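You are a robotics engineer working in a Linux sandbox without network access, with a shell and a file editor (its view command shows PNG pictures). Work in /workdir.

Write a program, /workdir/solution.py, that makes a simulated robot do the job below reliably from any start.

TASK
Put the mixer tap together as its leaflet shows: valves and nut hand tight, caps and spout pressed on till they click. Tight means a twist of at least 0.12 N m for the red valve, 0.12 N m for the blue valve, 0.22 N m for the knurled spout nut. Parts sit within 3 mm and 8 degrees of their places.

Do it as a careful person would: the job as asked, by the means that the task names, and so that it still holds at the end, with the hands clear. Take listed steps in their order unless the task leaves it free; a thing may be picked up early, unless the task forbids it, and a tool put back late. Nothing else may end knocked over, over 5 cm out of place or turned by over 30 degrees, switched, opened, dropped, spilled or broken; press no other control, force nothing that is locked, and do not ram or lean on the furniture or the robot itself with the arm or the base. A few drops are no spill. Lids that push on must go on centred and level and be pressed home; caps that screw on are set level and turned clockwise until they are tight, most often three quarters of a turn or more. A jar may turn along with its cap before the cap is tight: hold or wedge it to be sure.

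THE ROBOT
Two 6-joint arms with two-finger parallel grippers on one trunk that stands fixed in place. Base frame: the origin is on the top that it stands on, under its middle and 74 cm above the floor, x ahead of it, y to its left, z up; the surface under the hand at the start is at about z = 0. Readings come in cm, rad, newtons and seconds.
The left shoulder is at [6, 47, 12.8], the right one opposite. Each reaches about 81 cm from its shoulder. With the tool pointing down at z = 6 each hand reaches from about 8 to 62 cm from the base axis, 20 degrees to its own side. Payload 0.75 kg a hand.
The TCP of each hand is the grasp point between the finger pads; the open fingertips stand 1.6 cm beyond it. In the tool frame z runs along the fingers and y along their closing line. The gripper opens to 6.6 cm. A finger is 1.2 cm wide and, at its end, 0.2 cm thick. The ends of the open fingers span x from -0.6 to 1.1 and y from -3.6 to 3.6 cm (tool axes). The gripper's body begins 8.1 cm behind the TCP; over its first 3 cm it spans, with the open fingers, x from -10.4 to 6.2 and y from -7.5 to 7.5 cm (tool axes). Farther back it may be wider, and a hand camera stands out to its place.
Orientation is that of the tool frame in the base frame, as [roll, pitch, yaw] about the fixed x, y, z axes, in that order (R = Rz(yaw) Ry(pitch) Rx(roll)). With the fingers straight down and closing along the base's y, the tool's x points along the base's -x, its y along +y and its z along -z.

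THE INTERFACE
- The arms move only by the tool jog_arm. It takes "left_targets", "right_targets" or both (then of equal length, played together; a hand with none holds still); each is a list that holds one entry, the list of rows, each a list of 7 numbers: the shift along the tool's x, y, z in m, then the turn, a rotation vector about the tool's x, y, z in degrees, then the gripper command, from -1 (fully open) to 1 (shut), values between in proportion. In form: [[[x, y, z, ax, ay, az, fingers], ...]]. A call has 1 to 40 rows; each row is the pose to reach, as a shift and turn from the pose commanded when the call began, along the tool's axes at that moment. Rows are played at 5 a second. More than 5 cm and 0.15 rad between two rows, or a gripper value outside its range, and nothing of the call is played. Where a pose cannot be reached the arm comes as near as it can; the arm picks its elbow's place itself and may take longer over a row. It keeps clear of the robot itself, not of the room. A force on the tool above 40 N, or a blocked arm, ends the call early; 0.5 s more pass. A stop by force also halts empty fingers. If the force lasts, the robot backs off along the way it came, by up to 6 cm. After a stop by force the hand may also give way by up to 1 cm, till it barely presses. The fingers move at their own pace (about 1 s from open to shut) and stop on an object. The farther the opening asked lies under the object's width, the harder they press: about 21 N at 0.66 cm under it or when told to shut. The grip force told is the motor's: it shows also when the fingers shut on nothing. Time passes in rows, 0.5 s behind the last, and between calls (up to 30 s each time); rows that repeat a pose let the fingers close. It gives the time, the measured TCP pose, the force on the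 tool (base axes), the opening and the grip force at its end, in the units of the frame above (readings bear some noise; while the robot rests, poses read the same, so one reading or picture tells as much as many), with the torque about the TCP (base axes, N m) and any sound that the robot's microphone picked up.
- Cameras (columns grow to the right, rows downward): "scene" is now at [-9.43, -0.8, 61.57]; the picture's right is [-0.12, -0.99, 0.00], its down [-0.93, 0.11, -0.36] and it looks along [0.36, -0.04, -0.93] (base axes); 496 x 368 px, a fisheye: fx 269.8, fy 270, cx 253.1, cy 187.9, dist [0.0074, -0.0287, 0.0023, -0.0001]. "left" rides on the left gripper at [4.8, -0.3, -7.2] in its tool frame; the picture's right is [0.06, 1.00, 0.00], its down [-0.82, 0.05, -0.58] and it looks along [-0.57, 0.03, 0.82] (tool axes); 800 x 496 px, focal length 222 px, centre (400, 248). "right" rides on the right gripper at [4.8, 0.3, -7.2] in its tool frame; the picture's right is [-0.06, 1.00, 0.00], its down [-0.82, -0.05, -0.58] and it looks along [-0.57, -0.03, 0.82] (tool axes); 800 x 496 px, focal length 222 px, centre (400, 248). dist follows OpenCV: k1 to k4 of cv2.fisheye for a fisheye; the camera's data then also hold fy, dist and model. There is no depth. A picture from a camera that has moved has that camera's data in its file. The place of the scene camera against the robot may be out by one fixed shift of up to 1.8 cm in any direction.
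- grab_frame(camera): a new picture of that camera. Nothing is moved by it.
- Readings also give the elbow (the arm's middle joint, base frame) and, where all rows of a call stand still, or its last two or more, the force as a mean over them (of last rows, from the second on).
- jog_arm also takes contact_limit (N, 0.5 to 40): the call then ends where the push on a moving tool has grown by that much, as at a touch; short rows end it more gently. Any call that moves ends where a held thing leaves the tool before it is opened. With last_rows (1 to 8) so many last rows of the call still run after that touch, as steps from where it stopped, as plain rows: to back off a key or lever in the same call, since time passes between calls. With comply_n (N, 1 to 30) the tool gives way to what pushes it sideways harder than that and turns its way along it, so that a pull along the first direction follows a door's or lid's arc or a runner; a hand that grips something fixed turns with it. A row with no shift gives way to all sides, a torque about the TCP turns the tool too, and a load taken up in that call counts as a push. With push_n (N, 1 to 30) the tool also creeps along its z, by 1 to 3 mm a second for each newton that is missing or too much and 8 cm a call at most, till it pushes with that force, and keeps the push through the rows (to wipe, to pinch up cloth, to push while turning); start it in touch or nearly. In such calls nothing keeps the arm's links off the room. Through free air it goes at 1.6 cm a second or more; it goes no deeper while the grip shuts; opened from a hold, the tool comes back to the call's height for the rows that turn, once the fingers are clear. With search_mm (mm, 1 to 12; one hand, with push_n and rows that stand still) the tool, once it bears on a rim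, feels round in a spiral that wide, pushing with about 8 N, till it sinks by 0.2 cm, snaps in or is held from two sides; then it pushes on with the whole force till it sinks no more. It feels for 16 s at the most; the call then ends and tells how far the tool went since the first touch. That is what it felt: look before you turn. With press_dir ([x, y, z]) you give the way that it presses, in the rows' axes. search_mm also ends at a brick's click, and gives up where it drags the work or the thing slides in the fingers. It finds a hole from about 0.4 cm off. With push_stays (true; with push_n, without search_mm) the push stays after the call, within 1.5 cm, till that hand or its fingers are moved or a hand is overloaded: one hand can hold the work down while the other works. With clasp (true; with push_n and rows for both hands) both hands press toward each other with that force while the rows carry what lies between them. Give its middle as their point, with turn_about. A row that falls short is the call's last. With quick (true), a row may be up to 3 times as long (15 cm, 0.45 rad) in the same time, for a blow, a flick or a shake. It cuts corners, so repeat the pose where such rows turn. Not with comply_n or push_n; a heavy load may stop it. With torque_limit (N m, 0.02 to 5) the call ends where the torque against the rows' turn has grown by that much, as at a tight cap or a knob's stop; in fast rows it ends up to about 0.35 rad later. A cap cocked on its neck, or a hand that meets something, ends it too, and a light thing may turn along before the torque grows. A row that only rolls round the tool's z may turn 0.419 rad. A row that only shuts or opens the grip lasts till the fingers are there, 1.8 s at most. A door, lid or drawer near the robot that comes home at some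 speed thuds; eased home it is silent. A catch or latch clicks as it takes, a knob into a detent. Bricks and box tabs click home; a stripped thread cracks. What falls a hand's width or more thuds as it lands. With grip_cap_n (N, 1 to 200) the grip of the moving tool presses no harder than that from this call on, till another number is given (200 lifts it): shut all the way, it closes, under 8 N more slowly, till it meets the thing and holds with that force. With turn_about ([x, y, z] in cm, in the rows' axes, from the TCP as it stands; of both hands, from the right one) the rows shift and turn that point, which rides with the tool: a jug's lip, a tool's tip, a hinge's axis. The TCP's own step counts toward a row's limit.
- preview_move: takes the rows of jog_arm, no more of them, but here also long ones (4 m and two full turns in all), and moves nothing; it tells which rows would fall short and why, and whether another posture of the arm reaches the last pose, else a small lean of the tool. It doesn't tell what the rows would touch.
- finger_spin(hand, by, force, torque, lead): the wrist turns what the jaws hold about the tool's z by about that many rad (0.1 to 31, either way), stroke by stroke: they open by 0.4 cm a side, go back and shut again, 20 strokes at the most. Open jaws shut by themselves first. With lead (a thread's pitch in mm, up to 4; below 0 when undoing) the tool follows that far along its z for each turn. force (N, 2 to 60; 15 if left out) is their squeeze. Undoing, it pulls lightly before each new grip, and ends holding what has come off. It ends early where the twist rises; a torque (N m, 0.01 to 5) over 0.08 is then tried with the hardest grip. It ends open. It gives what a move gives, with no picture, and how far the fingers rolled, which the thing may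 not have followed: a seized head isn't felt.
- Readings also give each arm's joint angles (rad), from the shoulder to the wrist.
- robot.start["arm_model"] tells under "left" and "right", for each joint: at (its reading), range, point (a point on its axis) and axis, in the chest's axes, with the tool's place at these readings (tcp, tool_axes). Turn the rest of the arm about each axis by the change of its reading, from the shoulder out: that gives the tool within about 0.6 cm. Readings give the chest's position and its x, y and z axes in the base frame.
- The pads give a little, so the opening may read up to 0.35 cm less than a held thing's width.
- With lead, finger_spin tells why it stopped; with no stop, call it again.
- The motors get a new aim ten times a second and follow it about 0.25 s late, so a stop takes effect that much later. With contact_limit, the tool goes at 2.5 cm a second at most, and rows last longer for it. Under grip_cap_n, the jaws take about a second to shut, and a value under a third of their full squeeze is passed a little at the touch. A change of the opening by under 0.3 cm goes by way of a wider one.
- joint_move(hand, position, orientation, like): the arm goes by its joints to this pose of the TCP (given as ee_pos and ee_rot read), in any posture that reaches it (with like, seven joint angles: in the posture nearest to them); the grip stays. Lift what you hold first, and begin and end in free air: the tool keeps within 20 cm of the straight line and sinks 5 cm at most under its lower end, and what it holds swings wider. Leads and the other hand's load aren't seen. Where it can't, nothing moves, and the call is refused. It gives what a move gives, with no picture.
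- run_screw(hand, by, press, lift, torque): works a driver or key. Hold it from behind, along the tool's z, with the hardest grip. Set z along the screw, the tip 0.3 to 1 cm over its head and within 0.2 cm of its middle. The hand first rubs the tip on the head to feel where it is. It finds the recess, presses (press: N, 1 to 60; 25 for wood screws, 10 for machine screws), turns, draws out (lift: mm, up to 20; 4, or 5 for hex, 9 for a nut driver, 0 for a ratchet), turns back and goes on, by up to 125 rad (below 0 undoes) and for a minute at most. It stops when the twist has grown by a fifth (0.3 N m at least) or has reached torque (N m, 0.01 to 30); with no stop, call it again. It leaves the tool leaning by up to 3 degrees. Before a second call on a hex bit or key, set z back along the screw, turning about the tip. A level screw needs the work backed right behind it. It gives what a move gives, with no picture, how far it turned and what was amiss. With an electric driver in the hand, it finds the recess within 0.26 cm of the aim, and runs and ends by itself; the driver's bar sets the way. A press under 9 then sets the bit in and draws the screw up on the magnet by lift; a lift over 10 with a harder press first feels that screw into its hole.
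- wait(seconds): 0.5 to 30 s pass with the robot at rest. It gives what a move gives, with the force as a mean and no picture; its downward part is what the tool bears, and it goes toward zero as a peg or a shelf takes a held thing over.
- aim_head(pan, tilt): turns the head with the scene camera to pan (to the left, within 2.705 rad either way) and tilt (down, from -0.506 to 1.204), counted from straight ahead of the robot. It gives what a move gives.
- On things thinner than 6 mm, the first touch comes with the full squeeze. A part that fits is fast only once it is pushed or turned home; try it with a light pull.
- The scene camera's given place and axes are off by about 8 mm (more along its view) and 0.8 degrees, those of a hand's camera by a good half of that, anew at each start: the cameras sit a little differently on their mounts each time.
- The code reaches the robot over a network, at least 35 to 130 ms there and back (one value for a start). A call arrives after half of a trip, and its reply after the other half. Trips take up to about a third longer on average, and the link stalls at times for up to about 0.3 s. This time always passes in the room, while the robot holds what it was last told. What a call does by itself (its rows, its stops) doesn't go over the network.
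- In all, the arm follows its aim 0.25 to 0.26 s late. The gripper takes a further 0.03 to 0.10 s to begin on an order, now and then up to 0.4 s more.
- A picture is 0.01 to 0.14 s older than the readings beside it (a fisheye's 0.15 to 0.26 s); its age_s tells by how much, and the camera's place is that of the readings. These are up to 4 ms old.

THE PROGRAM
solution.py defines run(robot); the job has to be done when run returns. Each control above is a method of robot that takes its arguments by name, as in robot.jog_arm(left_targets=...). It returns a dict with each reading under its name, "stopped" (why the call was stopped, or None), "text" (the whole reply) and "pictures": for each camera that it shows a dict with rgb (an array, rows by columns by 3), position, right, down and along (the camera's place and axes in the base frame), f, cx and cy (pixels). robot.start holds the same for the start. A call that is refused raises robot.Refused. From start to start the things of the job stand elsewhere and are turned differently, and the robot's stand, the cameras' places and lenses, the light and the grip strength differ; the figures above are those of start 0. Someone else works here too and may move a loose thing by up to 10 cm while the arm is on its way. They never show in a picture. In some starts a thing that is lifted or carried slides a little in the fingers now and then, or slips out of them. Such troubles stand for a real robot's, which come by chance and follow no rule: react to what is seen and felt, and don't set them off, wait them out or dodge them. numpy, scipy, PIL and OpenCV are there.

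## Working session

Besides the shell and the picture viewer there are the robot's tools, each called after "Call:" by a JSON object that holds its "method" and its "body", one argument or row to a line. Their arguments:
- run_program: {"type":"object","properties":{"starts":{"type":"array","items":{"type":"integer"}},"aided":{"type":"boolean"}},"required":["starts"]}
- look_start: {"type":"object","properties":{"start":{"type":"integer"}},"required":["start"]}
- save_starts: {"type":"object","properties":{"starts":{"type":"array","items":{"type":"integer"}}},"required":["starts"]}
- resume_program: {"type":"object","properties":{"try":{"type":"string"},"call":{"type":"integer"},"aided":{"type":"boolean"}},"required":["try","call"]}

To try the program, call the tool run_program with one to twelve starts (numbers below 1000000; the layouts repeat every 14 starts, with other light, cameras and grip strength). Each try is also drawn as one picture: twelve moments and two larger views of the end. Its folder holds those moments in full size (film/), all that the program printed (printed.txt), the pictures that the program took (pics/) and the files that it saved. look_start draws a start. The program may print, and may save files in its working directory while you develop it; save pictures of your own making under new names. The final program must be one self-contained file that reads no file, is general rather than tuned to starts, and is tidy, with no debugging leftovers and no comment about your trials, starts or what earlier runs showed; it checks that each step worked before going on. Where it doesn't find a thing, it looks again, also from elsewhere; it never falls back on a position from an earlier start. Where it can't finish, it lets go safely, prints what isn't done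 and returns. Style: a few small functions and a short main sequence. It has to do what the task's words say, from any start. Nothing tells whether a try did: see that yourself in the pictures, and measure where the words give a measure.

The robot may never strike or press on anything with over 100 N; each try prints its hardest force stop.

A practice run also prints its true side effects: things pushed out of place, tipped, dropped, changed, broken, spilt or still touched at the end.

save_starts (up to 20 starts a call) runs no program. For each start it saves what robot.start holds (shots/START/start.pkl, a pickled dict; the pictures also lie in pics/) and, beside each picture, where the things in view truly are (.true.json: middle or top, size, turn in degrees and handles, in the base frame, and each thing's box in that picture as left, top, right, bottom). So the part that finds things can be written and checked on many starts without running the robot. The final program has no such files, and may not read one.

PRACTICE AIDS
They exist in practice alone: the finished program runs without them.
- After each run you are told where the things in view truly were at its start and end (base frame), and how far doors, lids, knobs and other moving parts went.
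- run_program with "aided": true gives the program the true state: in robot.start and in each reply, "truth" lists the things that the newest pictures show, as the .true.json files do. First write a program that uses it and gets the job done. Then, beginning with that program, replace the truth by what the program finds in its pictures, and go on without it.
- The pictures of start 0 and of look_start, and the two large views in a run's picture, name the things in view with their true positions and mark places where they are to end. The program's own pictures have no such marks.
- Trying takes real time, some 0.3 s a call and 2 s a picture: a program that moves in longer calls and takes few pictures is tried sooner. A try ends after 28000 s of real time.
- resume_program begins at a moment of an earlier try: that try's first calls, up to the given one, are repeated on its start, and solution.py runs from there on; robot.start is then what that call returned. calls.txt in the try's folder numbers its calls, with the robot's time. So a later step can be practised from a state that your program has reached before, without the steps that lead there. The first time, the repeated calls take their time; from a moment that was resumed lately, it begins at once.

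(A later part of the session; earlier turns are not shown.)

```bash
cd /workdir && cat dev/harness.py | head -70; echo; grep -n -A14 "STEP red index cap" runs/021_start42/notes.txt | cut -c1-220; echo; cat dev/hops.py | head -40
```

```text
"""dev only: logging proxy round the robot"""
import pickle, time, traceback, os, re, copy
import numpy as np, cv2
import core as C
cv2.setNumThreads(1)
np.set_printoptions(precision=2,suppress=True,linewidth=200)
JIG_AT={0:(33.2,-4),6:(33.2,-4),2:(33.2,-9),7:(33.2,-9),9:(33.2,-9),10:(38.2,-14)}
START=int((re.findall(r'start(\d+)',os.getcwd()) or [0])[0]); JIGAT=np.r_[JIG_AT.get(START%14,(38.2,-4)),0]
CALLS=[]; PICS=[]; TRUTH={}; S=dict(n=0,t=0,tag='')
class Proxy:
    def __init__(s,robot): s._r=robot; s.start=robot.start; s.Refused=robot.Refused; s.note('start',{},robot.start)
    def note(s,name,kw,r):
        S['t']=r.get('time',S['t']); S['last']=r
        for t in r.get('truth',[]): TRUTH[t['name'],tuple(t['centre'])]=t
        for c,p in r.get('pictures',{}).items(): p['file']=os.getcwd()+f"/pics/{S['n']:03d}_{c}.png"; p['truth']=r.get('truth')
        CALLS.append(dict(n=S['n'],name=name,kw=kw,tag=S['tag'],r={k:v for k,v in r.items() if k!='pictures'}))
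    def __getattr__(s,name):
        def call(**kw):
            try: r=getattr(s._r,name)(**kw)
            except s.Refused as e: print('REFUSED',name,e); raise
            S['n']+=1; s.note(name,kw,r); return r
        return call
_init=C.Picture.__init__
def init(s,data):
    _init(s,data); s.file=data.get('file'); s.tag=S['tag']; s.truth=data.get('truth'); s.data={k:v for k,v in data.items() if k!='rgb'}
C.Picture.__init__=init
_look=C.Arm.look
def look(s,*a,**k):
    p=_look(s,*a,**k); PICS.append(dict(data=p.data,tag=p.tag,hand=s.name,joints=p.joints,width=p.width,pose=p.pose,tool=s.pose,n=S['n'])); return p
C.Arm.look=look
def strip(a): return {k:v for k,v in vars(a).items() if k not in('robot','part')}
def dump(**extra): pickle.dump(dict(calls=CALLS,pics=PICS,truth=TRUTH,**extra),open('log.pkl','wb'))
NOTES=[]
def note(*a):
    f=lambda x:'%.2f'%x if isinstance(x,(float,np.floating)) else '['+' '.join('%.2f'%v for v in x)+']' if isinstance(x,np.ndarray) else str(x)
    NOTES.append(f"{S['n']} {S['t']:.0f}s {S['tag']}: "+' '.join(map(f,a))); open('notes.txt','a').write(NOTES[-1]+'\n')
C.note=note

291:594 996s cap+9: STEP red index cap 9.00
292-594 996s cap+9: LEG 2.40 right [-32.92 -25.43 0.01] 10.00
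293-597 1003s cap+9: located 0.69 [-0.08 0.08 0.13]
294-599 1005s cap+9: located 0.75 [0.01 -0.00 0.07]
295-603 1010s cap+9: down [0.12 0.09 -0.06] [-1.10 1.30 3.50]
296-604 1011s cap+9: width 2.08
297-604 1011s cap+9: grip 2.08 [0.08 0.00 -0.09]
298-609 1027s cap+9: hold 0.53 34 [-0.07 -0.00 0.11 0.00 -0.74 0.00] | true [-0.80 -2.40 12.90] tilt 1 yaw 66.00
299-609 1027s cap+9: tap 0.48 466 [0.06 0.06 0.14]
300-612 1032s cap+9: hop [0.05 -0.08 11.26] | true [0.10 0.00 11.40] tilt 1 yaw 66.00
301-613 1034s cap+9: press snap | true [0.00 0.00 10.80] tilt 0 yaw 65.00
302-618 1039s cap+9: tap 0.45 736 [0.07 0.12 0.10]
303-620 1040s cap+9: tap 0.44 743 [0.09 0.13 0.10]
304-620 1040s cap+9: seen 0.56 [-0.01 0.08 0.07 -0.12 -0.01 0.00] | true [0.00 0.00 10.90] tilt 0 yaw 66.00
305-620 1040s cap-9: STEP blue index cap -9.00

"""estimated against true foot heights in hop/step lines"""
import sys,re,glob,collections,numpy as np
D=collections.defaultdict(list)
for d in sorted(glob.glob(f'/workdir/runs/{sys.argv[1]}*')):
    for l in open(d+'/notes.txt'):
        m=re.match(r'\d+ \d+s ([a-z]+)\S+: (hop|step|search) \[(.*?)\] \| true \[(.*?)\] tilt (\d+)',l)
        if m: D[m[1]].append([*map(float,m[3].split()),*map(float,m[4].split()),int(m[5])])
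for k,v in D.items():
    v=np.array(v); e=v[:,:3]-v[:,3:6]; e=e[np.abs(e).max(1)<1.5]; print(k,len(v),'est-true mean',e.mean(0).round(2),'sd',e.std(0).round(2))
    if k in sys.argv[2:]:
        for z in np.unique(v[:,5]): print('    true',z,np.sort(v[v[:,5]==z,2]).tolist())
```

```bash
cd /workdir && for r in runs/02[012]_start*; do awk -v r=$r '/STEP/{on=($0 ~ /index cap/)} on && /STEP|hop|step|press|TROUBLE|hold|LEG/ {print substr(r,6) " " $0}' $r/notes.txt; done | cut -c1-200 | grep -v -e "LEG" | head -230
```

```text
020_start28 692 1083s cap+9: STEP red index cap 9.00
020_start28 707 1100s cap+9: TROUBLE the hand does not get down to the red index cap
020_start28 724 1133s cap+9: hold 0.62 38 [-0.06 -0.00 0.15 0.01 -0.81 0.00] | true [-0.60 -2.70 13.40] tilt 1 yaw 21.00
020_start28 727 1137s cap+9: hop [0.04 0.06 11.37] | true [0.00 0.20 11.50] tilt 0 yaw 21.00
020_start28 728 1139s cap+9: press  | true [0.10 0.30 10.70] tilt 24 yaw 15.00
020_start28 729 1141s cap+9: press  | true [0.10 0.30 10.60] tilt 25 yaw 14.00
020_start28 730 1143s cap+9: press  | true [0.10 0.30 10.60] tilt 25 yaw 14.00
020_start28 732 1146s cap+9: TROUBLE the red index cap did not go in
020_start28 735 1155s cap+9: hold 0.73 37 [-0.05 -0.00 -0.09 0.00 0.23 0.00] | true [-27.00 -2.80 1.40] tilt 26 yaw -151.00
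020_start28 753 1179s cap+9: hold 0.72 36 [-0.02 0.03 -0.00 -0.03 -0.54 0.01] | true [1.20 2.20 13.00] tilt 0 yaw -180.00
020_start28 757 1185s cap+9: hop [-0.02 0.06 11.52] | true [0.00 0.10 11.40] tilt 1 yaw -179.00
020_start28 761 1190s cap+9: hop [-0.02 -0.07 11.06] | true [0.00 0.00 11.00] tilt 1 yaw -179.00
020_start28 762 1192s cap+9: press snap | true [0.00 0.00 10.80] tilt 0 yaw -180.00
020_start28 769 1199s cap-9: STEP blue index cap -9.00
020_start28 781 1217s cap-9: hold 0.73 38 [-0.04 0.01 0.12 -0.02 -0.34 0.00] | true [2.10 1.30 13.20] tilt 0 yaw -159.00
020_start28 785 1223s cap-9: hop [0.05 0.03 11.37] | true [0.00 0.00 11.30] tilt 1 yaw -159.00
020_start28 786 1225s cap-9: press snap | true [0.00 0.00 10.80] tilt 1 yaw -159.00
020_start29 700 1110s cap+9: STEP red index cap 9.00
020_start29 713 1132s cap+9: hold 0.65 34 [0.02 0.02 -0.02 -0.00 -0.36 0.00] | true [-1.10 -2.50 13.10] tilt 0 yaw -152.00
020_start29 716 1137s cap+9: hop [-0.00 -0.01 11.38] | true [0.00 -0.10 11.30] tilt 1 yaw -153.00
020_start29 717 1139s cap+9: press snap | true [0.00 0.00 10.80] tilt 1 yaw -153.00
020_start29 724 1145s cap-9: STEP blue index cap -9.00
020_start29 738 1168s cap-9: hold 0.71 36 [-0.04 0.01 0.14 -0.00 -0.16 -0.00] | true [2.10 1.30 13.70] tilt 0 yaw -107.00
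020_start29 741 1173s cap-9: hop [-0.03 -0.02 11.33] | true [0.00 0.00 11.30] tilt 0 yaw -107.00
020_start29 742 1175s cap-9: press snap | true [0.00 0.00 10.80] tilt 0 yaw -107.00
020_start30 1248 1859s cap+9: STEP red index cap 9.00
020_start30 1260 1878s cap+9: hold 0.68 35 [0.00 0.01 0.02 -0.00 -0.12 0.00] | true [1.30 2.30 13.40] tilt 0 yaw 171.00
020_start30 1264 1884s cap+9: hop [-0.01 0.04 11.34] | true [0.00 0.10 11.40] tilt 1 yaw 171.00
020_start30 1265 1886s cap+9: press snap | true [0.00 0.00 10.80] tilt 1 yaw 171.00
020_start30 1271 1891s cap-9: STEP blue index cap -9.00
020_start30 1285 1914s cap-9: hold 0.58 36 [0.02 0.02 0.05 -0.00 0.05 -0.00] | true [-0.50 2.40 13.10] tilt 0 yaw 148.00
020_start30 1288 1918s cap-9: hop [-0.03 -0.06 11.39] | true [0.00 0.00 11.30] tilt 1 yaw 148.00
020_start30 1289 1921s cap-9: press snap | true [0.00 0.00 10.80] tilt 0 yaw 148.00
020_start32 699 1167s cap+9: STEP red index cap 9.00
020_start32 715 1203s cap+9: hold 0.66 38 [-0.00 -0.00 0.05 0.01 -0.33 0.01] | true [-2.50 -1.30 13.40] tilt 1 yaw -135.00
020_start32 718 1208s cap+9: hop [-0.02 -0.11 11.33] | true [0.00 -0.10 11.40] tilt 1 yaw -135.00
020_start32 719 1211s cap+9: press snap | true [0.00 0.00 10.80] tilt 1 yaw -135.00
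020_start32 726 1218s cap-9: STEP blue index cap -9.00
020_start32 739 1241s cap-9: hold 0.70 35 [0.01 0.02 -0.12 0.00 -0.08 0.00] | true [-1.90 1.70 13.00] tilt 1 yaw 113.00
020_start32 742 1246s cap-9: hop [-0.08 -0.07 11.32] | true [0.00 -0.10 11.20] tilt 0 yaw 113.00
020_start32 743 1248s cap-9: press  | true [0.00 0.00 10.90] tilt 0 yaw 113.00
020_start32 744 1250s cap-9: press  | true [0.00 -0.10 10.90] tilt 0 yaw 113.00
020_start32 745 1252s cap-9: press snap | true [0.00 0.00 10.80] tilt 0 yaw 113.00
020_start36 626 1039s cap+9: STEP red index cap 9.00
020_start36 639 1063s cap+9: hold 0.60 32 [-0.03 -0.00 0.05 0.00 -0.63 0.00] | true [-0.50 -2.60 13.00] tilt 0 yaw 142.00
020_start36 643 1070s cap+9: hop [0.01 -0.03 11.24] | true [0.00 0.00 11.30] tilt 0 yaw 142.00
020_start36 644 1072s cap+9: press snap | true [0.00 0.00 10.90] tilt 0 yaw 142.00
020_start36 652 1079s cap-9: STEP blue index cap -9.00
020_start36 666 1101s cap-9: hold 0.72 33 [-0.05 0.02 0.08 -0.01 -0.12 -0.00] | true [1.70 1.90 13.30] tilt 0 yaw 151.00
020_start36 669 1105s cap-9: hop [0.08 0.08 11.43] | true [0.10 0.10 11.40] tilt 1 yaw 151.00
020_start36 670 1108s cap-9: press  | true [0.10 0.10 10.90] tilt 4 yaw 151.00
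020_start36 671 1110s cap-9: press snap | true [0.00 0.00 10.80] tilt 3 yaw 152.00
020_start37 675 1052s cap+9: STEP red index cap 9.00
020_start37 688 1074s cap+9: hold 0.73 35 [0.01 0.01 -0.02 -0.01 -0.33 0.00] | true [1.70 1.70 13.70] tilt 0 yaw 34.00
020_start37 692 1079s cap+9: hop [-0.01 0.12 11.35] | true [0.10 0.10 11.40] tilt 0 yaw 35.00
020_start37 693 1081s cap+9: press  | true [0.10 0.20 10.90] tilt 15 yaw 36.00
020_start37 694 1084s cap+9: press  | true [0.10 0.10 10.70] tilt 16 yaw 36.00
020_start37 695 1086s cap+9: press  | true [0.10 0.10 10.70] tilt 15 yaw 37.00
020_start37 696 1087s cap+9: TROUBLE the red index cap did not go in
020_start37 698 1092s cap+9: hold 0.68 35 [0.01 -0.00 0.10 0.00 0.64 0.00] | true [-26.70 1.80 1.00] tilt 17 yaw 67.00
020_start37 716 1115s cap+9: hold 0.79 33 [-0.01 0.01 -0.00 -0.00 -0.21 -0.00] | true [-0.50 2.40 13.40] tilt 0 yaw 83.00
020_start37 720 1121s cap+9: hop [-0.04 -0.08 11.44] | true [0.00 -0.10 11.50] tilt 0 yaw 82.00
020_start37 721 1123s cap+9: press snap | true [0.00 0.00 10.80] tilt 0 yaw 83.00
020_start37 728 1129s cap-9: STEP blue index cap -9.00
020_start37 741 1150s cap-9: hold 0.72 36 [-0.01 0.01 0.08 -0.01 -0.19 0.00] | true [2.20 1.00 13.30] tilt 0 yaw 65.00
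020_start37 745 1156s cap-9: hop [-0.03 0.10 11.45] | true [0.10 0.10 11.40] tilt 1 yaw 66.00
020_start37 746 1158s cap-9: press snap | true [0.00 0.00 10.80] tilt 2 yaw 65.00
020_start38 943 1732s cap+9: STEP red index cap 9.00
020_start38 955 1749s cap+9: hold 0.66 36 [-0.06 0.00 0.11 -0.01 -0.03 0.00] | true [1.30 2.20 12.90] tilt 0 yaw 80.00
020_start38 958 1754s cap+9: hop [0.14 0.09 11.34] | true [0.10 0.20 11.50] tilt 0 yaw 79.00
020_start38 961 1757s cap+9: hop [-0.14 -0.11 11.31] | true [-0.20 0.00 11.50] tilt 1 yaw 79.00
020_start38 964 1761s cap+9: hop [0.02 0.07 11.35] | true [0.00 0.20 11.50] tilt 0 yaw 79.00
020_start38 965 1763s cap+9: press snap | true [0.00 0.00 10.80] tilt 1 yaw 80.00
020_start38 972 1770s cap-9: STEP blue index cap -9.00
020_start38 984 1787s cap-9: hold 0.65 37 [-0.02 0.02 0.08 -0.01 -0.05 -0.00] | true [1.90 1.30 13.60] tilt 0 yaw 174.00
020_start38 987 1792s cap-9: hop [0.05 -0.03 11.44] | true [0.00 -0.10 11.40] tilt 1 yaw 174.00
020_start38 988 1794s cap-9: press snap | true [0.00 0.00 10.80] tilt 1 yaw 174.00
020_start39 633 1033s cap+9: STEP red index cap 9.00
020_start39 647 1059s cap+9: hold 0.58 31 [-0.01 0.00 0.01 0.01 -0.36 0.00] | true [-0.30 -2.80 12.70] tilt 2 yaw 4.00
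020_start39 650 1064s cap+9: hop [-0.03 0.09 11.38] | true [0.10 0.00 11.30] tilt 1 yaw 5.00
020_start39 651 1066s cap+9: press snap | true [0.00 0.00 10.80] tilt 2 yaw 5.00
020_start39 659 1073s cap-9: STEP blue index cap -9.00
020_start39 673 1098s cap-9: hold 0.63 31 [-0.01 0.00 0.10 -0.01 -0.20 0.00] | true [2.20 1.10 13.50] tilt 0 yaw -35.00
020_start39 677 1104s cap-9: hop [-0.07 -0.05 11.32] | true [0.00 0.00 11.30] tilt 1 yaw -35.00
020_start39 678 1106s cap-9: press snap | true [0.00 0.00 10.90] tilt 0 yaw -35.00
020_start41 644 1017s cap+9: STEP red index cap 9.00
020_start41 657 1039s cap+9: hold 0.64 31 [-0.04 0.01 0.04 0.00 -0.63 0.00] | true [-0.70 -2.50 13.20] tilt 1 yaw 95.00
020_start41 661 1045s cap+9: hop [0.02 0.02 11.29] | true [0.00 0.10 11.40] tilt 0 yaw 95.00
020_start41 662 1047s cap+9: press snap | true [0.00 0.00 10.80] tilt 0 yaw 95.00
020_start41 669 1053s cap-9: STEP blue index cap -9.00
020_start41 682 1075s cap-9: hold 0.64 32 [-0.03 -0.00 0.10 0.00 -0.49 -0.00] | true [2.10 1.30 13.10] tilt 0 yaw 154.00
020_start41 685 1079s cap-9: hop [0.04 0.02 11.44] | true [0.10 0.10 11.40] tilt 1 yaw 154.00
020_start41 686 1081s cap-9: press snap | true [0.00 0.00 10.80] tilt 1 yaw 154.00
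021_start42 594 996s cap+9: STEP red index cap 9.00
021_start42 609 1027s cap+9: hold 0.53 34 [-0.07 -0.00 0.11 0.00 -0.74 0.00] | true [-0.80 -2.40 12.90] tilt 1 yaw 66.00
021_start42 612 1032s cap+9: hop [0.05 -0.08 11.26] | true [0.10 0.00 11.40] tilt 1 yaw 66.00
021_start42 613 1034s cap+9: press snap | true [0.00 0.00 10.80] tilt 0 yaw 65.00
021_start42 620 1040s cap-9: STEP blue index cap -9.00
021_start42 633 1063s cap-9: hold 0.73 33 [-0.02 0.00 0.07 -0.00 -0.15 0.00] | true [1.00 2.00 13.50] tilt 0 yaw -129.00
021_start42 636 1068s cap-9: hop [-0.00 -0.02 11.33] | true [-0.10 -0.10 11.40] tilt 0 yaw -128.00
021_start42 637 1070s cap-9: press snap | true [0.00 0.00 10.80] tilt 0 yaw -128.00
021_start43 803 1256s cap+9: STEP red index cap 9.00
021_start43 816 1277s cap+9: hold 0.58 31 [-0.03 0.00 0.03 -0.00 -0.46 0.00] | true [-0.80 -2.50 13.50] tilt 1 yaw -153.00
021_start43 819 1282s cap+9: hop [0.04 -0.00 11.33] | true [0.00 0.10 11.40] tilt 1 yaw -153.00
021_start43 820 1284s cap+9: press snap | true [0.00 0.00 10.80] tilt 0 yaw -153.00
021_start43 828 1291s cap-9: STEP blue index cap -9.00
021_start43 842 1314s cap-9: hold 0.74 31 [-0.01 0.01 0.08 -0.01 -0.10 -0.00] | true [1.60 1.90 13.20] tilt 0 yaw -92.00
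021_start43 845 1318s cap-9: hop [0.04 0.02 11.43] | true [0.10 0.00 11.50] tilt 0 yaw -92.00
021_start43 846 1320s cap-9: press  | true [0.10 0.10 10.80] tilt 7 yaw -93.00
021_start43 847 1322s cap-9: press  | true [0.10 0.10 10.80] tilt 5 yaw -93.00
021_start43 848 1324s cap-9: press snap | true [0.00 0.00 10.80] tilt 3 yaw -92.00
021_start44 661 1058s cap+9: STEP red index cap 9.00
021_start44 673 1077s cap+9: hold 0.73 29 [-0.01 0.01 0.01 -0.01 -0.09 0.00] | true [1.50 1.90 13.50] tilt 0 yaw 171.00
021_start44 677 1083s cap+9: hop [0.04 0.04 11.56] | true [0.00 0.00 11.60] tilt 1 yaw 171.00
021_start44 681 1088s cap+9: hop [-0.03 0.01 11.22] | true [-0.10 0.00 11.20] tilt 0 yaw 171.00
021_start44 682 1090s cap+9: press snap | true [0.00 0.00 10.80] tilt 1 yaw 171.00
021_start44 688 1096s cap-9: STEP blue index cap -9.00
021_start44 702 1120s cap-9: hold 0.59 30 [0.01 0.03 0.05 0.01 0.00 0.00] | true [-0.90 2.70 13.20] tilt 1 yaw 162.00
021_start44 706 1126s cap-9: hop [0.04 0.08 11.46] | true [0.10 0.10 11.40] tilt 1 yaw 162.00
021_start44 707 1128s cap-9: press  | true [0.10 0.10 11.20] tilt 1 yaw 162.00
021_start44 708 1130s cap-9: press snap | true [0.00 0.00 10.80] tilt 1 yaw 162.00
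021_start45 596 1008s cap+9: STEP red index cap 9.00
021_start45 610 1033s cap+9: hold 0.57 29 [-0.04 0.02 -0.00 -0.00 -0.02 0.01] | true [-1.10 -2.50 12.80] tilt 0 yaw 92.00
021_start45 614 1040s cap+9: hop [-0.07 -0.02 11.46] | true [-0.20 0.00 11.50] tilt 1 yaw 91.00
021_start45 615 1042s cap+9: press snap | true [0.00 0.00 10.80] tilt 1 yaw 91.00
021_start45 622 1049s cap-9: STEP blue index cap -9.00
021_start45 635 1071s cap-9: hold 0.75 29 [-0.01 0.01 0.10 -0.01 -0.15 -0.00] | true [1.00 2.20 12.90] tilt 0 yaw 174.00
021_start45 638 1076s cap-9: hop [-0.06 0.01 11.35] | true [0.00 0.00 11.40] tilt 1 yaw 174.00
021_start45 639 1078s cap-9: press snap | true [0.00 0.00 10.80] tilt 1 yaw 174.00
021_start46 648 1036s cap+9: STEP red index cap 9.00
021_start46 664 1071s cap+9: hold 0.74 29 [-0.01 -0.00 0.00 0.02 -0.09 0.01] | true [-1.90 -1.20 13.10] tilt 1 yaw -136.00
021_start46 667 1075s cap+9: hop [-0.09 0.09 11.41] | true [0.00 0.10 11.50] tilt 1 yaw -135.00
021_start46 668 1077s cap+9: press  | true [0.10 0.10 10.70] tilt 17 yaw -132.00
021_start46 669 1080s cap+9: press  | true [0.10 0.10 10.70] tilt 13 yaw -131.00
021_start46 670 1082s cap+9: press  | true [0.10 0.10 10.70] tilt 11 yaw -131.00
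021_start46 672 1085s cap+9: TROUBLE the red index cap did not go in
021_start46 675 1092s cap+9: hold 0.73 30 [-0.05 0.00 -0.10 -0.00 0.70 -0.00] | true [-12.10 -3.80 1.80] tilt 12 yaw 108.00
021_start46 694 1121s cap+9: hold 0.65 28 [-0.03 0.01 -0.00 -0.01 -0.28 -0.00] | true [-0.40 -2.60 12.80] tilt 1 yaw -88.00
021_start46 698 1127s cap+9: hop [0.15 0.14 11.67] | true [0.30 0.20 11.60] tilt 1 yaw -88.00
021_start46 702 1132s cap+9: hop [-0.16 -0.03 11.52] | true [0.00 0.00 11.40] tilt 1 yaw -88.00
021_start46 706 1137s cap+9: hop [-0.06 -0.03 11.33] | true [0.10 0.00 11.30] tilt 1 yaw -87.00
021_start46 707 1139s cap+9: press snap | true [0.00 0.00 10.80] tilt 0 yaw -87.00
021_start46 714 1147s cap-9: STEP blue index cap -9.00
021_start46 727 1170s cap-9: hold 0.61 28 [-0.03 0.00 -0.08 -0.00 0.06 0.00] | true [-2.10 1.60 13.20] tilt 0 yaw 113.00
021_start46 730 1174s cap-9: hop [-0.05 -0.01 11.43] | true [0.00 -0.10 11.50] tilt 1 yaw 113.00
021_start46 731 1176s cap-9: press  | true [0.10 0.00 10.90] tilt 1 yaw 113.00
021_start46 732 1179s cap-9: press snap | true [0.00 0.00 10.80] tilt 0 yaw 113.00
021_start47 646 1074s cap+9: STEP red index cap 9.00
021_start47 659 1098s cap+9: hold 0.66 35 [0.02 0.00 0.06 0.00 -0.44 -0.00] | true [-0.80 -2.50 13.40] tilt 0 yaw -152.00
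021_start47 662 1103s cap+9: hop [-0.03 -0.09 11.43] | true [-0.10 -0.20 11.50] tilt 0 yaw -152.00
021_start47 663 1105s cap+9: press snap | true [0.00 0.00 10.80] tilt 1 yaw -153.00
021_start47 671 1112s cap-9: STEP blue index cap -9.00
021_start47 684 1134s cap-9: hold 0.64 34 [-0.02 0.00 0.09 -0.00 -0.12 -0.00] | true [2.00 1.50 13.30] tilt 0 yaw 57.00
021_start47 688 1140s cap-9: hop [-0.18 -0.01 11.48] | true [-0.10 -0.10 11.50] tilt 0 yaw 57.00
021_start47 692 1145s cap-9: hop [0.04 -0.01 11.41] | true [0.10 0.00 11.40] tilt 0 yaw 57.00
021_start47 693 1147s cap-9: press snap | true [0.00 0.00 10.90] tilt 0 yaw 58.00
021_start48 660 1042s cap+9: STEP red index cap 9.00
021_start48 673 1063s cap+9: hold 0.51 37 [-0.05 -0.01 0.13 0.01 -0.73 0.00] | true [-1.10 -2.30 13.20] tilt 1 yaw 30.00
021_start48 676 1068s cap+9: hop [0.03 0.01 11.40] | true [0.00 0.10 11.50] tilt 1 yaw 29.00
021_start48 677 1070s cap+9: press snap | true [0.00 0.00 10.80] tilt 1 yaw 29.00
021_start48 685 1078s cap-9: STEP blue index cap -9.00
021_start48 699 1102s cap-9: hold 0.69 36 [0.00 0.01 0.14 -0.01 -0.13 -0.00] | true [1.00 2.20 13.40] tilt 0 yaw -1.00
021_start48 703 1108s cap-9: hop [-0.08 -0.02 11.33] | true [-0.10 -0.10 11.40] tilt 0 yaw -1.00
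021_start48 704 1110s cap-9: press snap | true [0.00 0.00 10.80] tilt 0 yaw -1.00
021_start50 680 1137s cap+9: STEP red index cap 9.00
021_start50 693 1161s cap+9: hold 0.64 32 [-0.03 0.01 0.09 0.02 -0.60 0.01] | true [-0.80 -2.50 12.80] tilt 0 yaw 143.00
021_start50 696 1166s cap+9: hop [0.02 0.15 11.43] | true [0.00 0.10 11.40] tilt 1 yaw 143.00
021_start50 700 1171s cap+9: hop [-0.03 -0.01 11.25] | true [0.00 0.00 11.30] tilt 2 yaw 143.00
021_start50 701 1173s cap+9: press snap | true [0.00 0.00 10.80] tilt 1 yaw 143.00
021_start50 708 1180s cap-9: STEP blue index cap -9.00
021_start50 722 1202s cap-9: hold 0.62 32 [0.00 0.01 0.10 -0.01 -0.10 -0.00] | true [1.60 1.70 13.30] tilt 1 yaw 150.00
021_start50 725 1207s cap-9: hop [-0.03 0.01 11.33] | true [0.00 0.00 11.30] tilt 1 yaw 150.00
021_start50 726 1209s cap-9: press  | true [0.10 0.00 10.90] tilt 1 yaw 150.00
021_start50 727 1211s cap-9: press snap | true [0.00 0.00 10.80] tilt 1 yaw 150.00
021_start51 657 1057s cap+9: STEP red index cap 9.00
021_start51 670 1080s cap+9: hold 0.70 34 [-0.05 -0.00 0.01 0.00 -0.17 -0.00] | true [1.60 1.80 12.90] tilt 1 yaw 35.00
021_start51 674 1086s cap+9: hop [-0.01 -0.02 11.38] | true [0.00 0.00 11.30] tilt 0 yaw 35.00
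021_start51 675 1088s cap+9: press snap | true [0.00 0.00 10.80] tilt 0 yaw 35.00
021_start51 681 1094s cap-9: STEP blue index cap -9.00
021_start51 694 1114s cap-9: hold 0.72 35 [-0.02 0.01 0.07 0.00 -0.17 0.00] | true [1.50 2.00 13.40] tilt 0 yaw 110.00
021_start51 697 1119s cap-9: hop [0.03 0.09 11.44] | true [0.10 0.00 11.50] tilt 0 yaw 110.00
021_start51 698 1121s cap-9: press  | true [0.10 0.20 11.20] tilt 7 yaw 111.00
021_start51 699 1123s cap-9: press  | true [0.10 0.10 10.70] tilt 8 yaw 111.00
021_start51 700 1125s cap-9: press snap | true [0.10 0.10 10.80] tilt 4 yaw 111.00
021_start52 709 1183s cap+9: STEP red index cap 9.00
021_start52 721 1202s cap+9: hold 0.70 32 [-0.04 -0.00 0.11 0.00 -0.14 -0.00] | true [1.10 1.90 13.60] tilt 0 yaw 80.00
021_start52 725 1207s cap+9: hop [-0.01 0.15 11.42] | true [0.00 0.20 11.50] tilt 0 yaw 80.00
021_start52 726 1209s cap+9: press  | true [0.10 0.20 11.20] tilt 7 yaw 80.00
021_start52 727 1211s cap+9: press  | true [0.10 0.10 11.00] tilt 8 yaw 80.00
021_start52 728 1214s cap+9: press  | true [0.10 0.10 10.70] tilt 8 yaw 80.00
021_start52 730 1216s cap+9: TROUBLE the red index cap did not go in
021_start52 732 1220s cap+9: hold 0.79 33 [0.05 -0.01 -0.02 0.01 0.08 -0.00] | true [-11.90 0.00 1.80] tilt 7 yaw 65.00
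021_start52 750 1244s cap+9: hold 0.74 32 [-0.02 -0.00 0.12 -0.00 -0.14 -0.00] | true [2.20 0.50 13.00] tilt 0 yaw 34.00
021_start52 753 1249s cap+9: hop [-0.02 0.00 11.17] | true [0.00 0.10 11.30] tilt 0 yaw 35.00
021_start52 754 1251s cap+9: press snap | true [0.00 0.00 10.80] tilt 1 yaw 35.00
021_start52 761 1258s cap-9: STEP blue index cap -9.00
021_start52 773 1274s cap-9: hold 0.73 35 [-0.03 0.01 0.11 -0.01 -0.10 -0.00] | true [2.10 1.40 13.60] tilt 0 yaw 174.00
021_start52 776 1279s cap-9: hop [-0.09 -0.01 11.33] | true [0.00 -0.10 11.30] tilt 1 yaw 174.00
021_start52 777 1281s cap-9: press snap | true [0.00 0.00 10.80] tilt 0 yaw 174.00
021_start53 669 1071s cap+9: STEP red index cap 9.00
021_start53 683 1095s cap+9: hold 0.47 32 [-0.02 0.02 0.04 0.00 -0.32 0.01] | true [-0.80 -2.60 13.00] tilt 1 yaw 4.00
021_start53 686 1100s cap+9: hop [0.05 -0.08 11.34] | true [0.10 -0.10 11.40] tilt 0 yaw 4.00
021_start53 687 1102s cap+9: press  | true [0.00 0.00 10.90] tilt 0 yaw 4.00
021_start53 688 1104s cap+9: press  | true [0.00 0.00 10.90] tilt 0 yaw 4.00
021_start53 689 1106s cap+9: press snap | true [0.00 0.00 10.80] tilt 0 yaw 4.00
021_start53 696 1114s cap-9: STEP blue index cap -9.00
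021_start53 709 1136s cap-9: hold 0.70 31 [-0.04 -0.00 0.09 -0.01 -0.26 0.00] | true [2.10 1.00 13.50] tilt 0 yaw -36.00
021_start53 712 1140s cap-9: hop [-0.01 -0.03 11.40] | true [0.10 0.00 11.40] tilt 1 yaw -36.00
021_start53 713 1142s cap-9: press snap | true [0.00 0.00 10.80] tilt 1 yaw -36.00
022_start54 928 1515s cap+9: STEP red index cap 9.00
022_start54 942 1545s cap+9: hold 0.65 30 [-0.02 -0.01 -0.03 -0.00 0.20 0.00] | true [-1.90 -1.80 13.30] tilt 1 yaw -32.00
022_start54 946 1551s cap+9: hop [-0.00 -0.05 11.35] | true [0.10 0.00 11.40] tilt 1 yaw -32.00
022_start54 947 1554s cap+9: press  | true [0.10 0.10 10.70] tilt 10 yaw -29.00
022_start54 948 1556s cap+9: press  | true [0.10 0.10 10.70] tilt 10 yaw -29.00
022_start54 949 1558s cap+9: press  | true [0.10 0.10 10.70] tilt 8 yaw -28.00
022_start54 952 1562s cap+9: TROUBLE the red index cap did not go in
022_start54 955 1569s cap+9: hold 0.73 31 [-0.03 0.01 0.00 -0.00 -0.12 -0.00] | true [-12.00 -4.50 1.80] tilt 8 yaw -164.00
022_start54 974 1598s cap+9: hold 0.57 30 [-0.04 0.00 0.02 -0.01 -0.56 -0.00] | true [0.00 -2.70 13.10] tilt 1 yaw 16.00
022_start54 979 1605s cap+9: hop [-0.03 -0.06 11.24] | true [0.00 -0.10 11.20] tilt 1 yaw 17.00
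022_start54 980 1608s cap+9: press snap | true [0.00 0.00 10.80] tilt 1 yaw 17.00
022_start54 988 1616s cap-9: STEP blue index cap -9.00
022_start54 1000 1637s cap-9: TROUBLE practice drop
022_start54 1026 1676s cap-9: hold 0.73 31 [-0.07 -0.00 0.07 -0.00 -0.10 -0.00] | true [1.20 2.50 12.90] tilt 1 yaw -2.00
022_start54 1030 1683s cap-9: hop [0.10 0.02 11.30] | true [0.10 0.00 11.40] tilt 1 yaw -2.00
022_start54 1031 1685s cap-9: press snap | true [0.00 0.00 10.80] tilt 1 yaw -2.00
022_start55 909 1595s cap+9: STEP red index cap 9.00
022_start55 924 1623s cap+9: hold 0.63 33 [-0.03 0.00 0.05 -0.03 -0.70 -0.01] | true [-0.70 -2.70 13.10] tilt 1 yaw 96.00
022_start55 927 1627s cap+9: hop [0.05 -0.12 11.25] | true [0.00 0.00 11.20] tilt 1 yaw 96.00
022_start55 928 1629s cap+9: press snap | true [0.00 0.00 10.80] tilt 0 yaw 96.00
022_start56 914 1513s cap+9: STEP red index cap 9.00
```

```bash
cd /workdir && for r in runs/02[12]_start*; do awk -v r=$r '/STEP/{on=($0 ~ /valve seat|limiter/); if(on) printf "\n%s %s", substr(r,6,3) substr(r,15), $3} on && /: (hop|step|deep)/ {gsub(/[\[\]]/,""); printf " %s(%.2f %.2f|%.1f t%d)", substr($4,1,1), sqrt($5*$5+$6*$6), $7, $12, $14} on && /TROUBLE/ {printf " !%s", substr($0, index($0,"TROUBLE")+8, 45)}' $r/notes.txt; done | cut -c1-250
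```

```text
02142 seat+9: h(0.07 6.01|6.0 t1) d(0.08 5.64|5.6 t0)
02142 seat-9: h(0.06 6.14|6.2 t1) d(0.04 5.66|5.7 t1)
02142 limiter+0: h(0.10 6.05|6.0 t0) d(0.09 5.79|5.8 t1)
02143 seat+9: h(0.08 6.01|6.0 t1) d(0.08 5.62|5.6 t0)
02143 seat-9: h(0.17 5.88|5.7 t0)
02143 limiter+0: h(0.06 6.23|6.3 t1) d(0.11 5.69|5.8 t1)
02144 seat+9: h(0.19 6.19|6.3 t1) d(0.16 5.58|5.7 t1)
02144 seat-9: h(0.05 6.16|6.1 t0) d(0.04 5.74|5.7 t1)
02144 limiter+0: h(0.10 6.36|6.3 t1) h(0.09 5.87|5.8 t0)
02145 seat+9: h(0.04 6.07|6.1 t0) d(0.10 5.64|5.7 t0)
02145 seat-9: h(0.11 6.19|6.2 t1) d(0.04 5.61|5.7 t0)
02145 limiter+0: h(0.10 6.10|6.2 t0) d(0.06 5.66|5.8 t0)
02146 seat+9: h(0.07 5.91|5.9 t1)
02146 seat-9: h(0.08 5.96|6.0 t1) d(0.05 5.70|5.7 t0)
02146 limiter+0: h(0.04 5.94|5.8 t1)
02147 seat+9: h(0.15 5.92|5.9 t1)
02147 seat-9: h(0.08 6.09|6.1 t0) d(0.05 5.76|5.7 t0)
02147 limiter+0: h(0.05 6.05|5.9 t0) d(0.07 5.80|5.6 t1)
02148 seat+9: h(0.05 6.05|5.9 t2) d(0.09 5.86|5.7 t1)
02148 seat-9: h(0.10 6.07|6.0 t1) d(0.03 5.91|5.9 t1)
02148 limiter+0: h(0.01 5.83|5.8 t1)
02149 seat+9: h(0.18 6.35|6.3 t0) h(0.17 6.28|6.3 t1) d(0.13 5.75|5.7 t0)
02149 seat-9: h(0.05 6.07|6.0 t1) d(0.06 5.66|5.6 t1)
02149 limiter+0: h(0.14 6.14|6.2 t1) d(0.20 5.95|6.0 t0)
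02150 seat+9: h(0.07 6.19|6.3 t0) d(0.06 6.19|6.2 t1)
02150 seat-9: h(0.11 6.41|6.4 t0) h(0.26 5.81|5.8 t0)
02150 limiter+0: h(0.09 6.17|6.0 t1) d(0.16 5.67|5.5 t1)
02151 seat+9: !the valve seat is not where it was h(0.15 6.03|6.0 t0) d(0.14 5.90|5.9 t1)
02151 seat-9: h(0.01 6.33|6.3 t0) h(0.11 6.19|6.1 t0) d(0.13 6.12|6.0 t0)
02151 limiter+0: h(0.11 6.24|6.2 t0) d(0.06 5.59|5.6 t1)
02152 seat+9: h(0.07 5.94|6.0 t0)
02152 seat-9: h(0.06 6.29|6.3 t1) h(0.15 6.11|6.1 t0) d(0.15 5.52|5.5 t0)
02152 limiter+0: h(0.06 6.01|5.9 t1) d(0.07 5.89|5.8 t0)
02153 seat+9: h(0.04 6.20|6.2 t1) d(0.05 5.74|5.8 t1)
02153 seat-9: h(0.19 6.48|6.3 t5) h(0.23 6.03|5.8 t6) d(0.23 5.71|5.5 t6)
02153 limiter+0: h(0.05 6.31|6.3 t1) h(0.04 6.04|6.0 t1) d(0.06 5.83|5.8 t1)
02254 seat+9: !practice drop h(0.12 5.90|5.9 t1)
02254 seat-9: h(0.05 6.27|6.2 t1) d(0.05 5.78|5.7 t0)
02254 limiter+0: !practice drop h(0.01 6.34|6.3 t0) h(0.09 6.01|5.9 t1) d(0.18 5.95|5.9 t0)
02255 seat+9: h(0.06 6.24|6.2 t0) d(0.03 6.21|6.2 t0)
02255 seat-9: !practice drop h(0.10 6.20|6.2 t0) d(0.09 5.72|5.7 t0)
02255 limiter+0: h(0.06 6.12|6.2 t1) d(0.09 5.67|5.8 t0)
02256 seat+9: !practice drop h(0.09 6.03|6.0 t0) d(0.07 5.92|5.8 t1)
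02256 seat-9: h(0.11 6.01|6.0 t1) d(0.06 5.82|5.8 t1)
02256 limiter+0: h(0.07 6.12|6.1 t0) d(0.09 5.87|5.9 t1)
02257 seat+9: !the fingers missed the valve seat !the valve seat is not where it was h(0.06 6.30|6.2 t1) h(0.08 6.37|6.2 t10) h(0.20 5.87|5.7 t11)
02257 seat-9: h(0.08 6.11|6.0 t0) d(0.06 5.70|5.6 t0)
02257 limiter+0: !practice drop h(0.05 6.20|6.4 t1) d(0.17 6.06|6.3 t1)
02258 seat+9: h(0.15 6.00|5.9 t0) d(0.07 5.74|5.7 t1)
02258 seat-9: !practice drop h(0.15 6.07|6.2 t14) d(0.10 5.77|6.0 t13)
02258 limiter+0: h(0.15 6.21|6.3 t1) d(0.03 5.67|5.8 t1)
02259 seat+9: h(0.11 6.06|6.0 t0) d(0.06 5.99|5.9 t0)
02259 seat-9: !practice drop h(0.12 6.09|6.0 t1) d(0.04 5.92|5.8 t1)
02259 limiter+0: !practice drop h(0.02 6.07|6.1 t179) d(0.03 5.78|5.8 t179)
02260 seat+9: !practice drop h(0.16 6.17|6.4 t1) d(0.04 5.42|5.6 t0)
02260 seat-9: h(0.06 6.13|6.1 t1) d(0.06 5.83|5.8 t0)
02260 limiter+0: h(0.14 6.03|5.9 t1) d(0.17 5.72|5.6 t1)
02261 seat+9: h(0.03 6.10|6.1 t1) d(0.10 5.91|5.9 t0)
02261 seat-9: h(0.13 6.06|5.9 t3) d(0.05 5.90|5.7 t3)
02261 limiter+0: h(0.12 5.99|5.7 t1)
02262 seat+9: h(0.12 6.36|6.2 t1) h(0.01 6.19|6.1 t2) d(0.07 5.85|5.8 t1)
02262 seat-9: h(0.06 6.07|6.0 t0) d(0.05 5.84|5.8 t0)
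02262 limiter+0: !practice drop h(0.08 6.19|6.2 t1) d(0.06 5.88|5.9 t1)
02263 seat+9: h(0.10 6.16|6.2 t1) d(0.04 5.72|5.8 t0)
02263 seat-9: !practice drop h(0.10 5.99|6.0 t0)
02263 limiter+0: !practice drop h(0.13 6.11|6.2 t179) d(0.05 5.62|5.7 t180)
02264 seat+9: h(0.16 6.47|6.4 t1) h(0.13 6.32|6.3 t1) h(0.15 6.10|6.1 t1) d(0.09 5.81|5.8 t1)
02264 seat-9: !practice drop h(0.14 6.59|6.4 t0) h(0.04 6.48|6.3 t0) h(0.16 5.85|5.7 t1)
02264 limiter+0: h(0.06 6.19|6.1 t1) d(0.05 5.80|5.7 t1)
02265 seat+9: h(0.05 6.23|6.2 t1) d(0.14 5.60|5.6 t0)
02265 seat-9: !practice drop !the hand does not get down to the valve seat !the hand does not get down to the valve seat !the hand does not get down to the valve seat !the hand does not get down to the valve seat !the hand does not get down to the va
02265 limiter+0: h(0.10 6.11|6.3 t0) d(0.10 5.97|6.2 t0)
```

```bash
cd /workdir && for r in runs/02[12]_start*; do awk -v r=$r '/STEP/{on=($0 ~ /cross handle/); if(on) printf "\n%s %s", substr(r,6,3) substr(r,15), $3} on && /: (hop|step|deep)/ {gsub(/[\[\]]/,""); printf " %s(%.2f %.1f|%.1f t%d)", substr($4,1,1), sqrt($5*$5+$6*$6), $7, $12, $14} on && /TROUBLE/ {printf " !%s", substr($0, index($0,"TROUBLE")+8, 45)}' $r/notes.txt; done | cut -c1-420; echo; cat dev/stops.py
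```

```text
02142 handle+9: h(0.04 11.3|11.3 t2) s(0.01 10.2|10.2 t1) s(0.02 9.5|9.6 t1) s(0.05 9.2|9.3 t1) s(0.05 8.6|8.7 t2)
02142 handle-9: h(0.17 11.4|11.5 t1) s(0.24 10.8|10.9 t2) s(0.18 10.2|10.2 t1) s(0.18 9.5|9.6 t2) s(0.17 8.9|9.0 t2)
02143 handle+9: h(0.13 11.5|11.5 t3) h(0.14 11.4|11.4 t3) s(0.14 10.7|10.7 t3) s(0.13 9.7|9.8 t3) s(0.14 9.3|9.3 t3) s(0.16 8.6|8.6 t3)
02143 handle-9: h(0.07 11.5|11.1 t6) s(0.14 10.4|9.9 t7) s(0.13 10.2|9.7 t6) s(0.14 10.0|9.6 t6) h(0.30 11.6|11.3 t5) h(0.17 11.5|11.0 t7) s(0.16 11.1|10.7 t7) s(0.13 10.2|9.8 t7) s(0.17 10.0|9.6 t6) h(0.14 10.2|9.8 t7) h(0.19 11.7|11.4 t5) h(0.22 11.7|11.3 t6) h(0.22 11.7|11.3 t5) h(0.07 11.4|11.1 t5) s(0.11 10.7|10.3 t5) s(0.10 9.8|9.5 t5) s(0.09 9.7|9.4 t5) h(0.09 9.8|9.5 t5) h(0.11 9.9|9.6 t5) h(0.37 11.6|11.3 t4
02144 handle+9: h(0.16 11.4|11.6 t1) s(0.07 11.1|11.3 t1) s(0.03 10.3|10.5 t1) s(0.04 9.9|10.1 t1) s(0.04 9.5|9.7 t1) s(0.04 8.9|9.1 t1)
02144 handle-9: h(0.20 11.5|11.6 t1) s(0.06 10.9|11.0 t1) s(0.06 10.2|10.2 t2) s(0.10 9.6|9.6 t2) s(0.09 8.8|8.9 t1)
02145 handle+9: h(0.10 11.1|11.3 t2) s(0.20 10.2|10.4 t2) s(0.20 9.6|9.8 t2) s(0.17 9.1|9.3 t2)
02145 handle-9: h(0.13 11.5|11.6 t0) s(0.11 10.6|10.8 t0) s(0.12 10.2|10.3 t0) s(0.11 9.4|9.5 t0) s(0.12 8.8|8.9 t0)
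02146 handle+9: h(0.13 11.4|11.5 t2) s(0.09 10.3|10.4 t1) s(0.06 9.7|9.9 t1) s(0.12 9.2|9.3 t1)
02146 handle-9: h(0.13 11.4|11.5 t1) s(0.12 10.6|10.7 t1) s(0.16 9.8|9.8 t2) s(0.16 9.5|9.5 t2) s(0.17 8.9|8.9 t2)
02147 handle+9: h(0.19 11.5|11.4 t2) s(0.03 10.4|10.4 t2) s(0.01 9.9|9.9 t2) s(0.04 9.4|9.3 t2) s(0.04 8.8|8.7 t2)
02147 handle-9: h(0.02 11.5|11.6 t0) s(0.13 10.8|10.9 t0) s(0.04 10.1|10.2 t0) s(0.09 9.3|9.4 t0) s(0.04 8.7|8.8 t0)
02148 handle+9: h(0.10 11.3|11.4 t1) s(0.08 10.3|10.5 t1) s(0.08 9.7|9.8 t1) s(0.13 9.1|9.2 t2)
02148 handle-9: h(0.08 11.5|11.5 t1) s(0.07 10.9|11.0 t1) s(0.06 10.3|10.3 t1) s(0.07 9.6|9.6 t1) s(0.06 8.9|9.0 t1)
02150 handle+9: h(0.26 11.4|11.5 t2) s(0.10 11.2|11.3 t2) h(0.15 11.1|11.1 t2) s(0.16 10.4|10.4 t3) s(0.14 9.5|9.5 t3) s(0.15 8.7|8.7 t3)
02150 handle-9: h(0.17 11.5|11.5 t2) s(0.09 10.4|10.5 t2) s(0.11 9.8|9.8 t2) s(0.11 9.2|9.3 t2) s(0.12 8.6|8.7 t2)
02151 handle+9: h(0.02 11.4|11.3 t1) s(0.05 10.6|10.6 t2) s(0.07 10.0|10.0 t2) s(0.10 9.4|9.3 t2) s(0.09 8.8|8.7 t2)
02151 handle-9: h(0.11 11.4|11.3 t2) s(0.13 10.4|10.3 t2) s(0.20 9.9|9.7 t2) s(0.18 9.4|9.2 t3) s(0.16 8.9|8.7 t2)
02152 handle+9: h(0.05 11.3|11.4 t3) s(0.05 10.6|10.6 t3) s(0.06 9.8|9.8 t3) s(0.08 9.1|9.1 t3)
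02152 handle-9: h(0.03 11.4|11.5 t1) s(0.12 10.8|10.8 t1) s(0.10 10.1|10.2 t1) s(0.08 9.4|9.5 t1) s(0.09 8.7|8.8 t1)
02153 handle+9: h(0.09 11.4|11.6 t1) s(0.13 10.9|11.2 t1) s(0.11 10.4|10.6 t1) s(0.13 9.7|9.9 t1) s(0.11 8.8|9.1 t1)
02153 handle-9: h(0.08 11.4|11.4 t1) s(0.13 10.7|10.7 t1) s(0.01 10.0|10.0 t1) s(0.03 9.2|9.2 t1) s(0.02 8.8|8.7 t1)
02254 handle+9: h(0.02 11.3|11.2 t2) s(0.07 10.7|10.6 t2) s(0.06 10.0|10.0 t3) s(0.05 9.3|9.2 t3) s(0.04 8.7|8.7 t2)
02254 handle-9: h(0.22 11.5|11.4 t2) s(0.16 10.6|10.6 t2) s(0.11 10.0|9.9 t2) s(0.14 9.4|9.3 t2) s(0.08 8.8|8.8 t2)
02255 handle+9: h(0.11 11.5|11.4 t2) s(0.08 11.0|10.9 t2) s(0.05 10.2|10.2 t1) s(0.05 9.6|9.5 t2) s(0.06 8.9|8.9 t2)
02255 handle-9: !no hand can get at the cross handle !no hand can get at the cross handle !no hand can get at the cross handle !no hand can get at the cross handle !no hand can get at the cross handle !no hand can get at the cross handle !no hand can get at the cross handle !no hand can get at the cross handle !no hand can get at the cross handle !no hand can get at the cross handle !no hand can get at the cross hand
02256 handle+9: h(0.07 11.2|11.2 t2) s(0.12 10.8|10.8 t2) s(0.06 9.8|9.8 t2) s(0.06 9.3|9.3 t2) s(0.10 8.7|8.7 t2)
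02256 handle-9: h(0.03 11.4|11.3 t2) s(0.09 10.7|10.5 t2) s(0.08 10.0|9.8 t2) s(0.07 9.2|9.1 t2) s(0.09 8.8|8.7 t2)
02257 handle+9: h(0.16 11.4|11.5 t3) s(0.06 10.8|10.9 t2) s(0.07 10.3|10.3 t3) s(0.09 9.4|9.5 t2) s(0.10 9.4|9.5 t2) h(0.10 9.4|9.5 t3) h(0.62 11.4|11.5 t3) h(0.22 11.4|11.4 t3) h(0.19 11.3|11.3 t3) s(0.16 10.3|10.4 t3) s(0.13 9.9|9.9 t3) s(0.09 9.1|9.1 t3)
02257 handle-9: h(0.11 11.4|11.4 t1) s(0.21 11.4|11.3 t3) h(0.09 11.1|11.0 t2) s(0.11 10.4|10.4 t2) s(0.09 9.7|9.7 t2) s(0.11 9.2|9.1 t2) s(0.09 8.7|8.7 t2)
02258 handle+9: !practice drop h(0.08 11.4|11.4 t1) s(0.01 10.7|10.7 t1) s(0.02 9.8|9.9 t1) s(0.06 9.1|9.2 t0)
02258 handle-9: h(0.05 11.4|11.3 t178) s(0.10 10.6|10.6 t178) s(0.09 9.9|10.0 t179) s(0.08 9.4|9.5 t179) s(0.10 8.8|8.8 t178)
02259 handle+9: !practice drop h(0.14 11.3|11.4 t2) s(0.05 10.6|10.7 t1) s(0.02 10.0|10.1 t1) s(0.01 9.3|9.4 t2) s(0.11 8.8|9.0 t2)
02259 handle-9: !practice drop h(0.04 11.3|11.5 t177) s(0.03 10.4|10.6 t177) s(0.05 9.8|10.0 t177) s(0.02 9.3|9.5 t177) s(0.07 8.6|8.8 t177)
02260 handle+9: h(0.15 11.4|11.6 t2) s(0.10 11.3|11.5 t2) h(0.07 11.2|11.4 t2) h(0.16 11.0|11.2 t2) s(0.21 10.2|10.4 t2) s(0.21 9.7|9.9 t2) s(0.18 9.0|9.2 t2)
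02260 handle-9: !the left hand lost what it held h(0.08 11.4|11.4 t3) s(0.09 10.6|10.6 t2) s(0.10 9.8|9.9 t3) s(0.11 9.5|9.6 t2) s(0.12 8.8|8.9 t3)
02261 handle+9: h(0.09 11.4|11.6 t2) s(0.02 10.7|10.9 t3) s(0.05 10.1|10.3 t3) s(0.04 9.3|9.4 t3) s(0.05 8.8|9.0 t2)
02261 handle-9: !practice drop !the cross handle is not where it was h(0.04 11.4|11.4 t1) s(0.04 10.6|10.5 t2) s(0.06 10.0|10.0 t2) s(0.05 9.3|9.3 t1) s(0.07 8.7|8.7 t1)
02262 handle+9: !practice drop h(0.09 11.3|11.4 t1) s(0.03 10.4|10.5 t1) s(0.02 9.9|10.0 t1) s(0.01 9.4|9.5 t1) s(0.03 8.7|8.8 t1)
02262 handle-9: h(0.07 11.4|11.5 t1) s(0.13 10.7|10.8 t1) s(0.09 10.1|10.1 t1) s(0.09 9.5|9.5 t2) s(0.09 8.8|8.9 t1)
02263 handle+9: !practice drop h(0.07 11.5|11.6 t1) s(0.09 10.6|10.7 t2) s(0.02 9.9|10.0 t1) s(0.02 9.4|9.5 t2) s(0.04 8.9|9.0 t1)
02263 handle-9: h(0.07 11.4|11.6 t179) s(0.11 10.6|10.8 t179) s(0.08 9.8|10.1 t179) s(0.04 9.1|9.3 t179)
02264 handle-9: !practice drop !the cross handle is not where it was h(0.23 11.5|11.6 t1) s(0.05 10.7|10.8 t1) s(0.09 9.9|10.0 t0) s(0.06 9.5|9.6 t0) s(0.11 8.8|8.9 t1)
02265 handle-9: h(0.18 11.4|11.4 t1) s(0.11 10.8|10.8 t2) s(0.08 9.9|9.9 t1) s(0.11 9.3|9.3 t2) s(0.06 8.7|8.7 t2)

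"""force stops and big forces of runs"""
from off import *
for d in sorted(glob.glob(f'/workdir/runs/{sys.argv[1]}*')):
    run=d.split('/')[-1]; L=load(run); N=notes(run); J=jig_of(int(run.split('start')[1]))
    for c in L['calls']:
        r=c['r']; h='left' if 'left_targets' in c['kw'] else 'right' if 'right_targets' in c['kw'] else None
        if h and ((r['stopped'] and 'torque_limit' not in c['kw'] and 'search_mm' not in c['kw']) or np.linalg.norm(r[h+'_contact_force'])>float(sys.argv[2])):
            nx=[l for n,l in N if n>=c['n']][:1]
            print(run,c['n'],h[0],len(c['kw'][h+'_targets'][0]),(np.array(r[h+'_ee_pos'])-J).round(1),np.round(r[h+'_contact_force']),r[h+'_width'],str(r['stopped'])[:60],'|',nx[0][:50] if nx else '')
```

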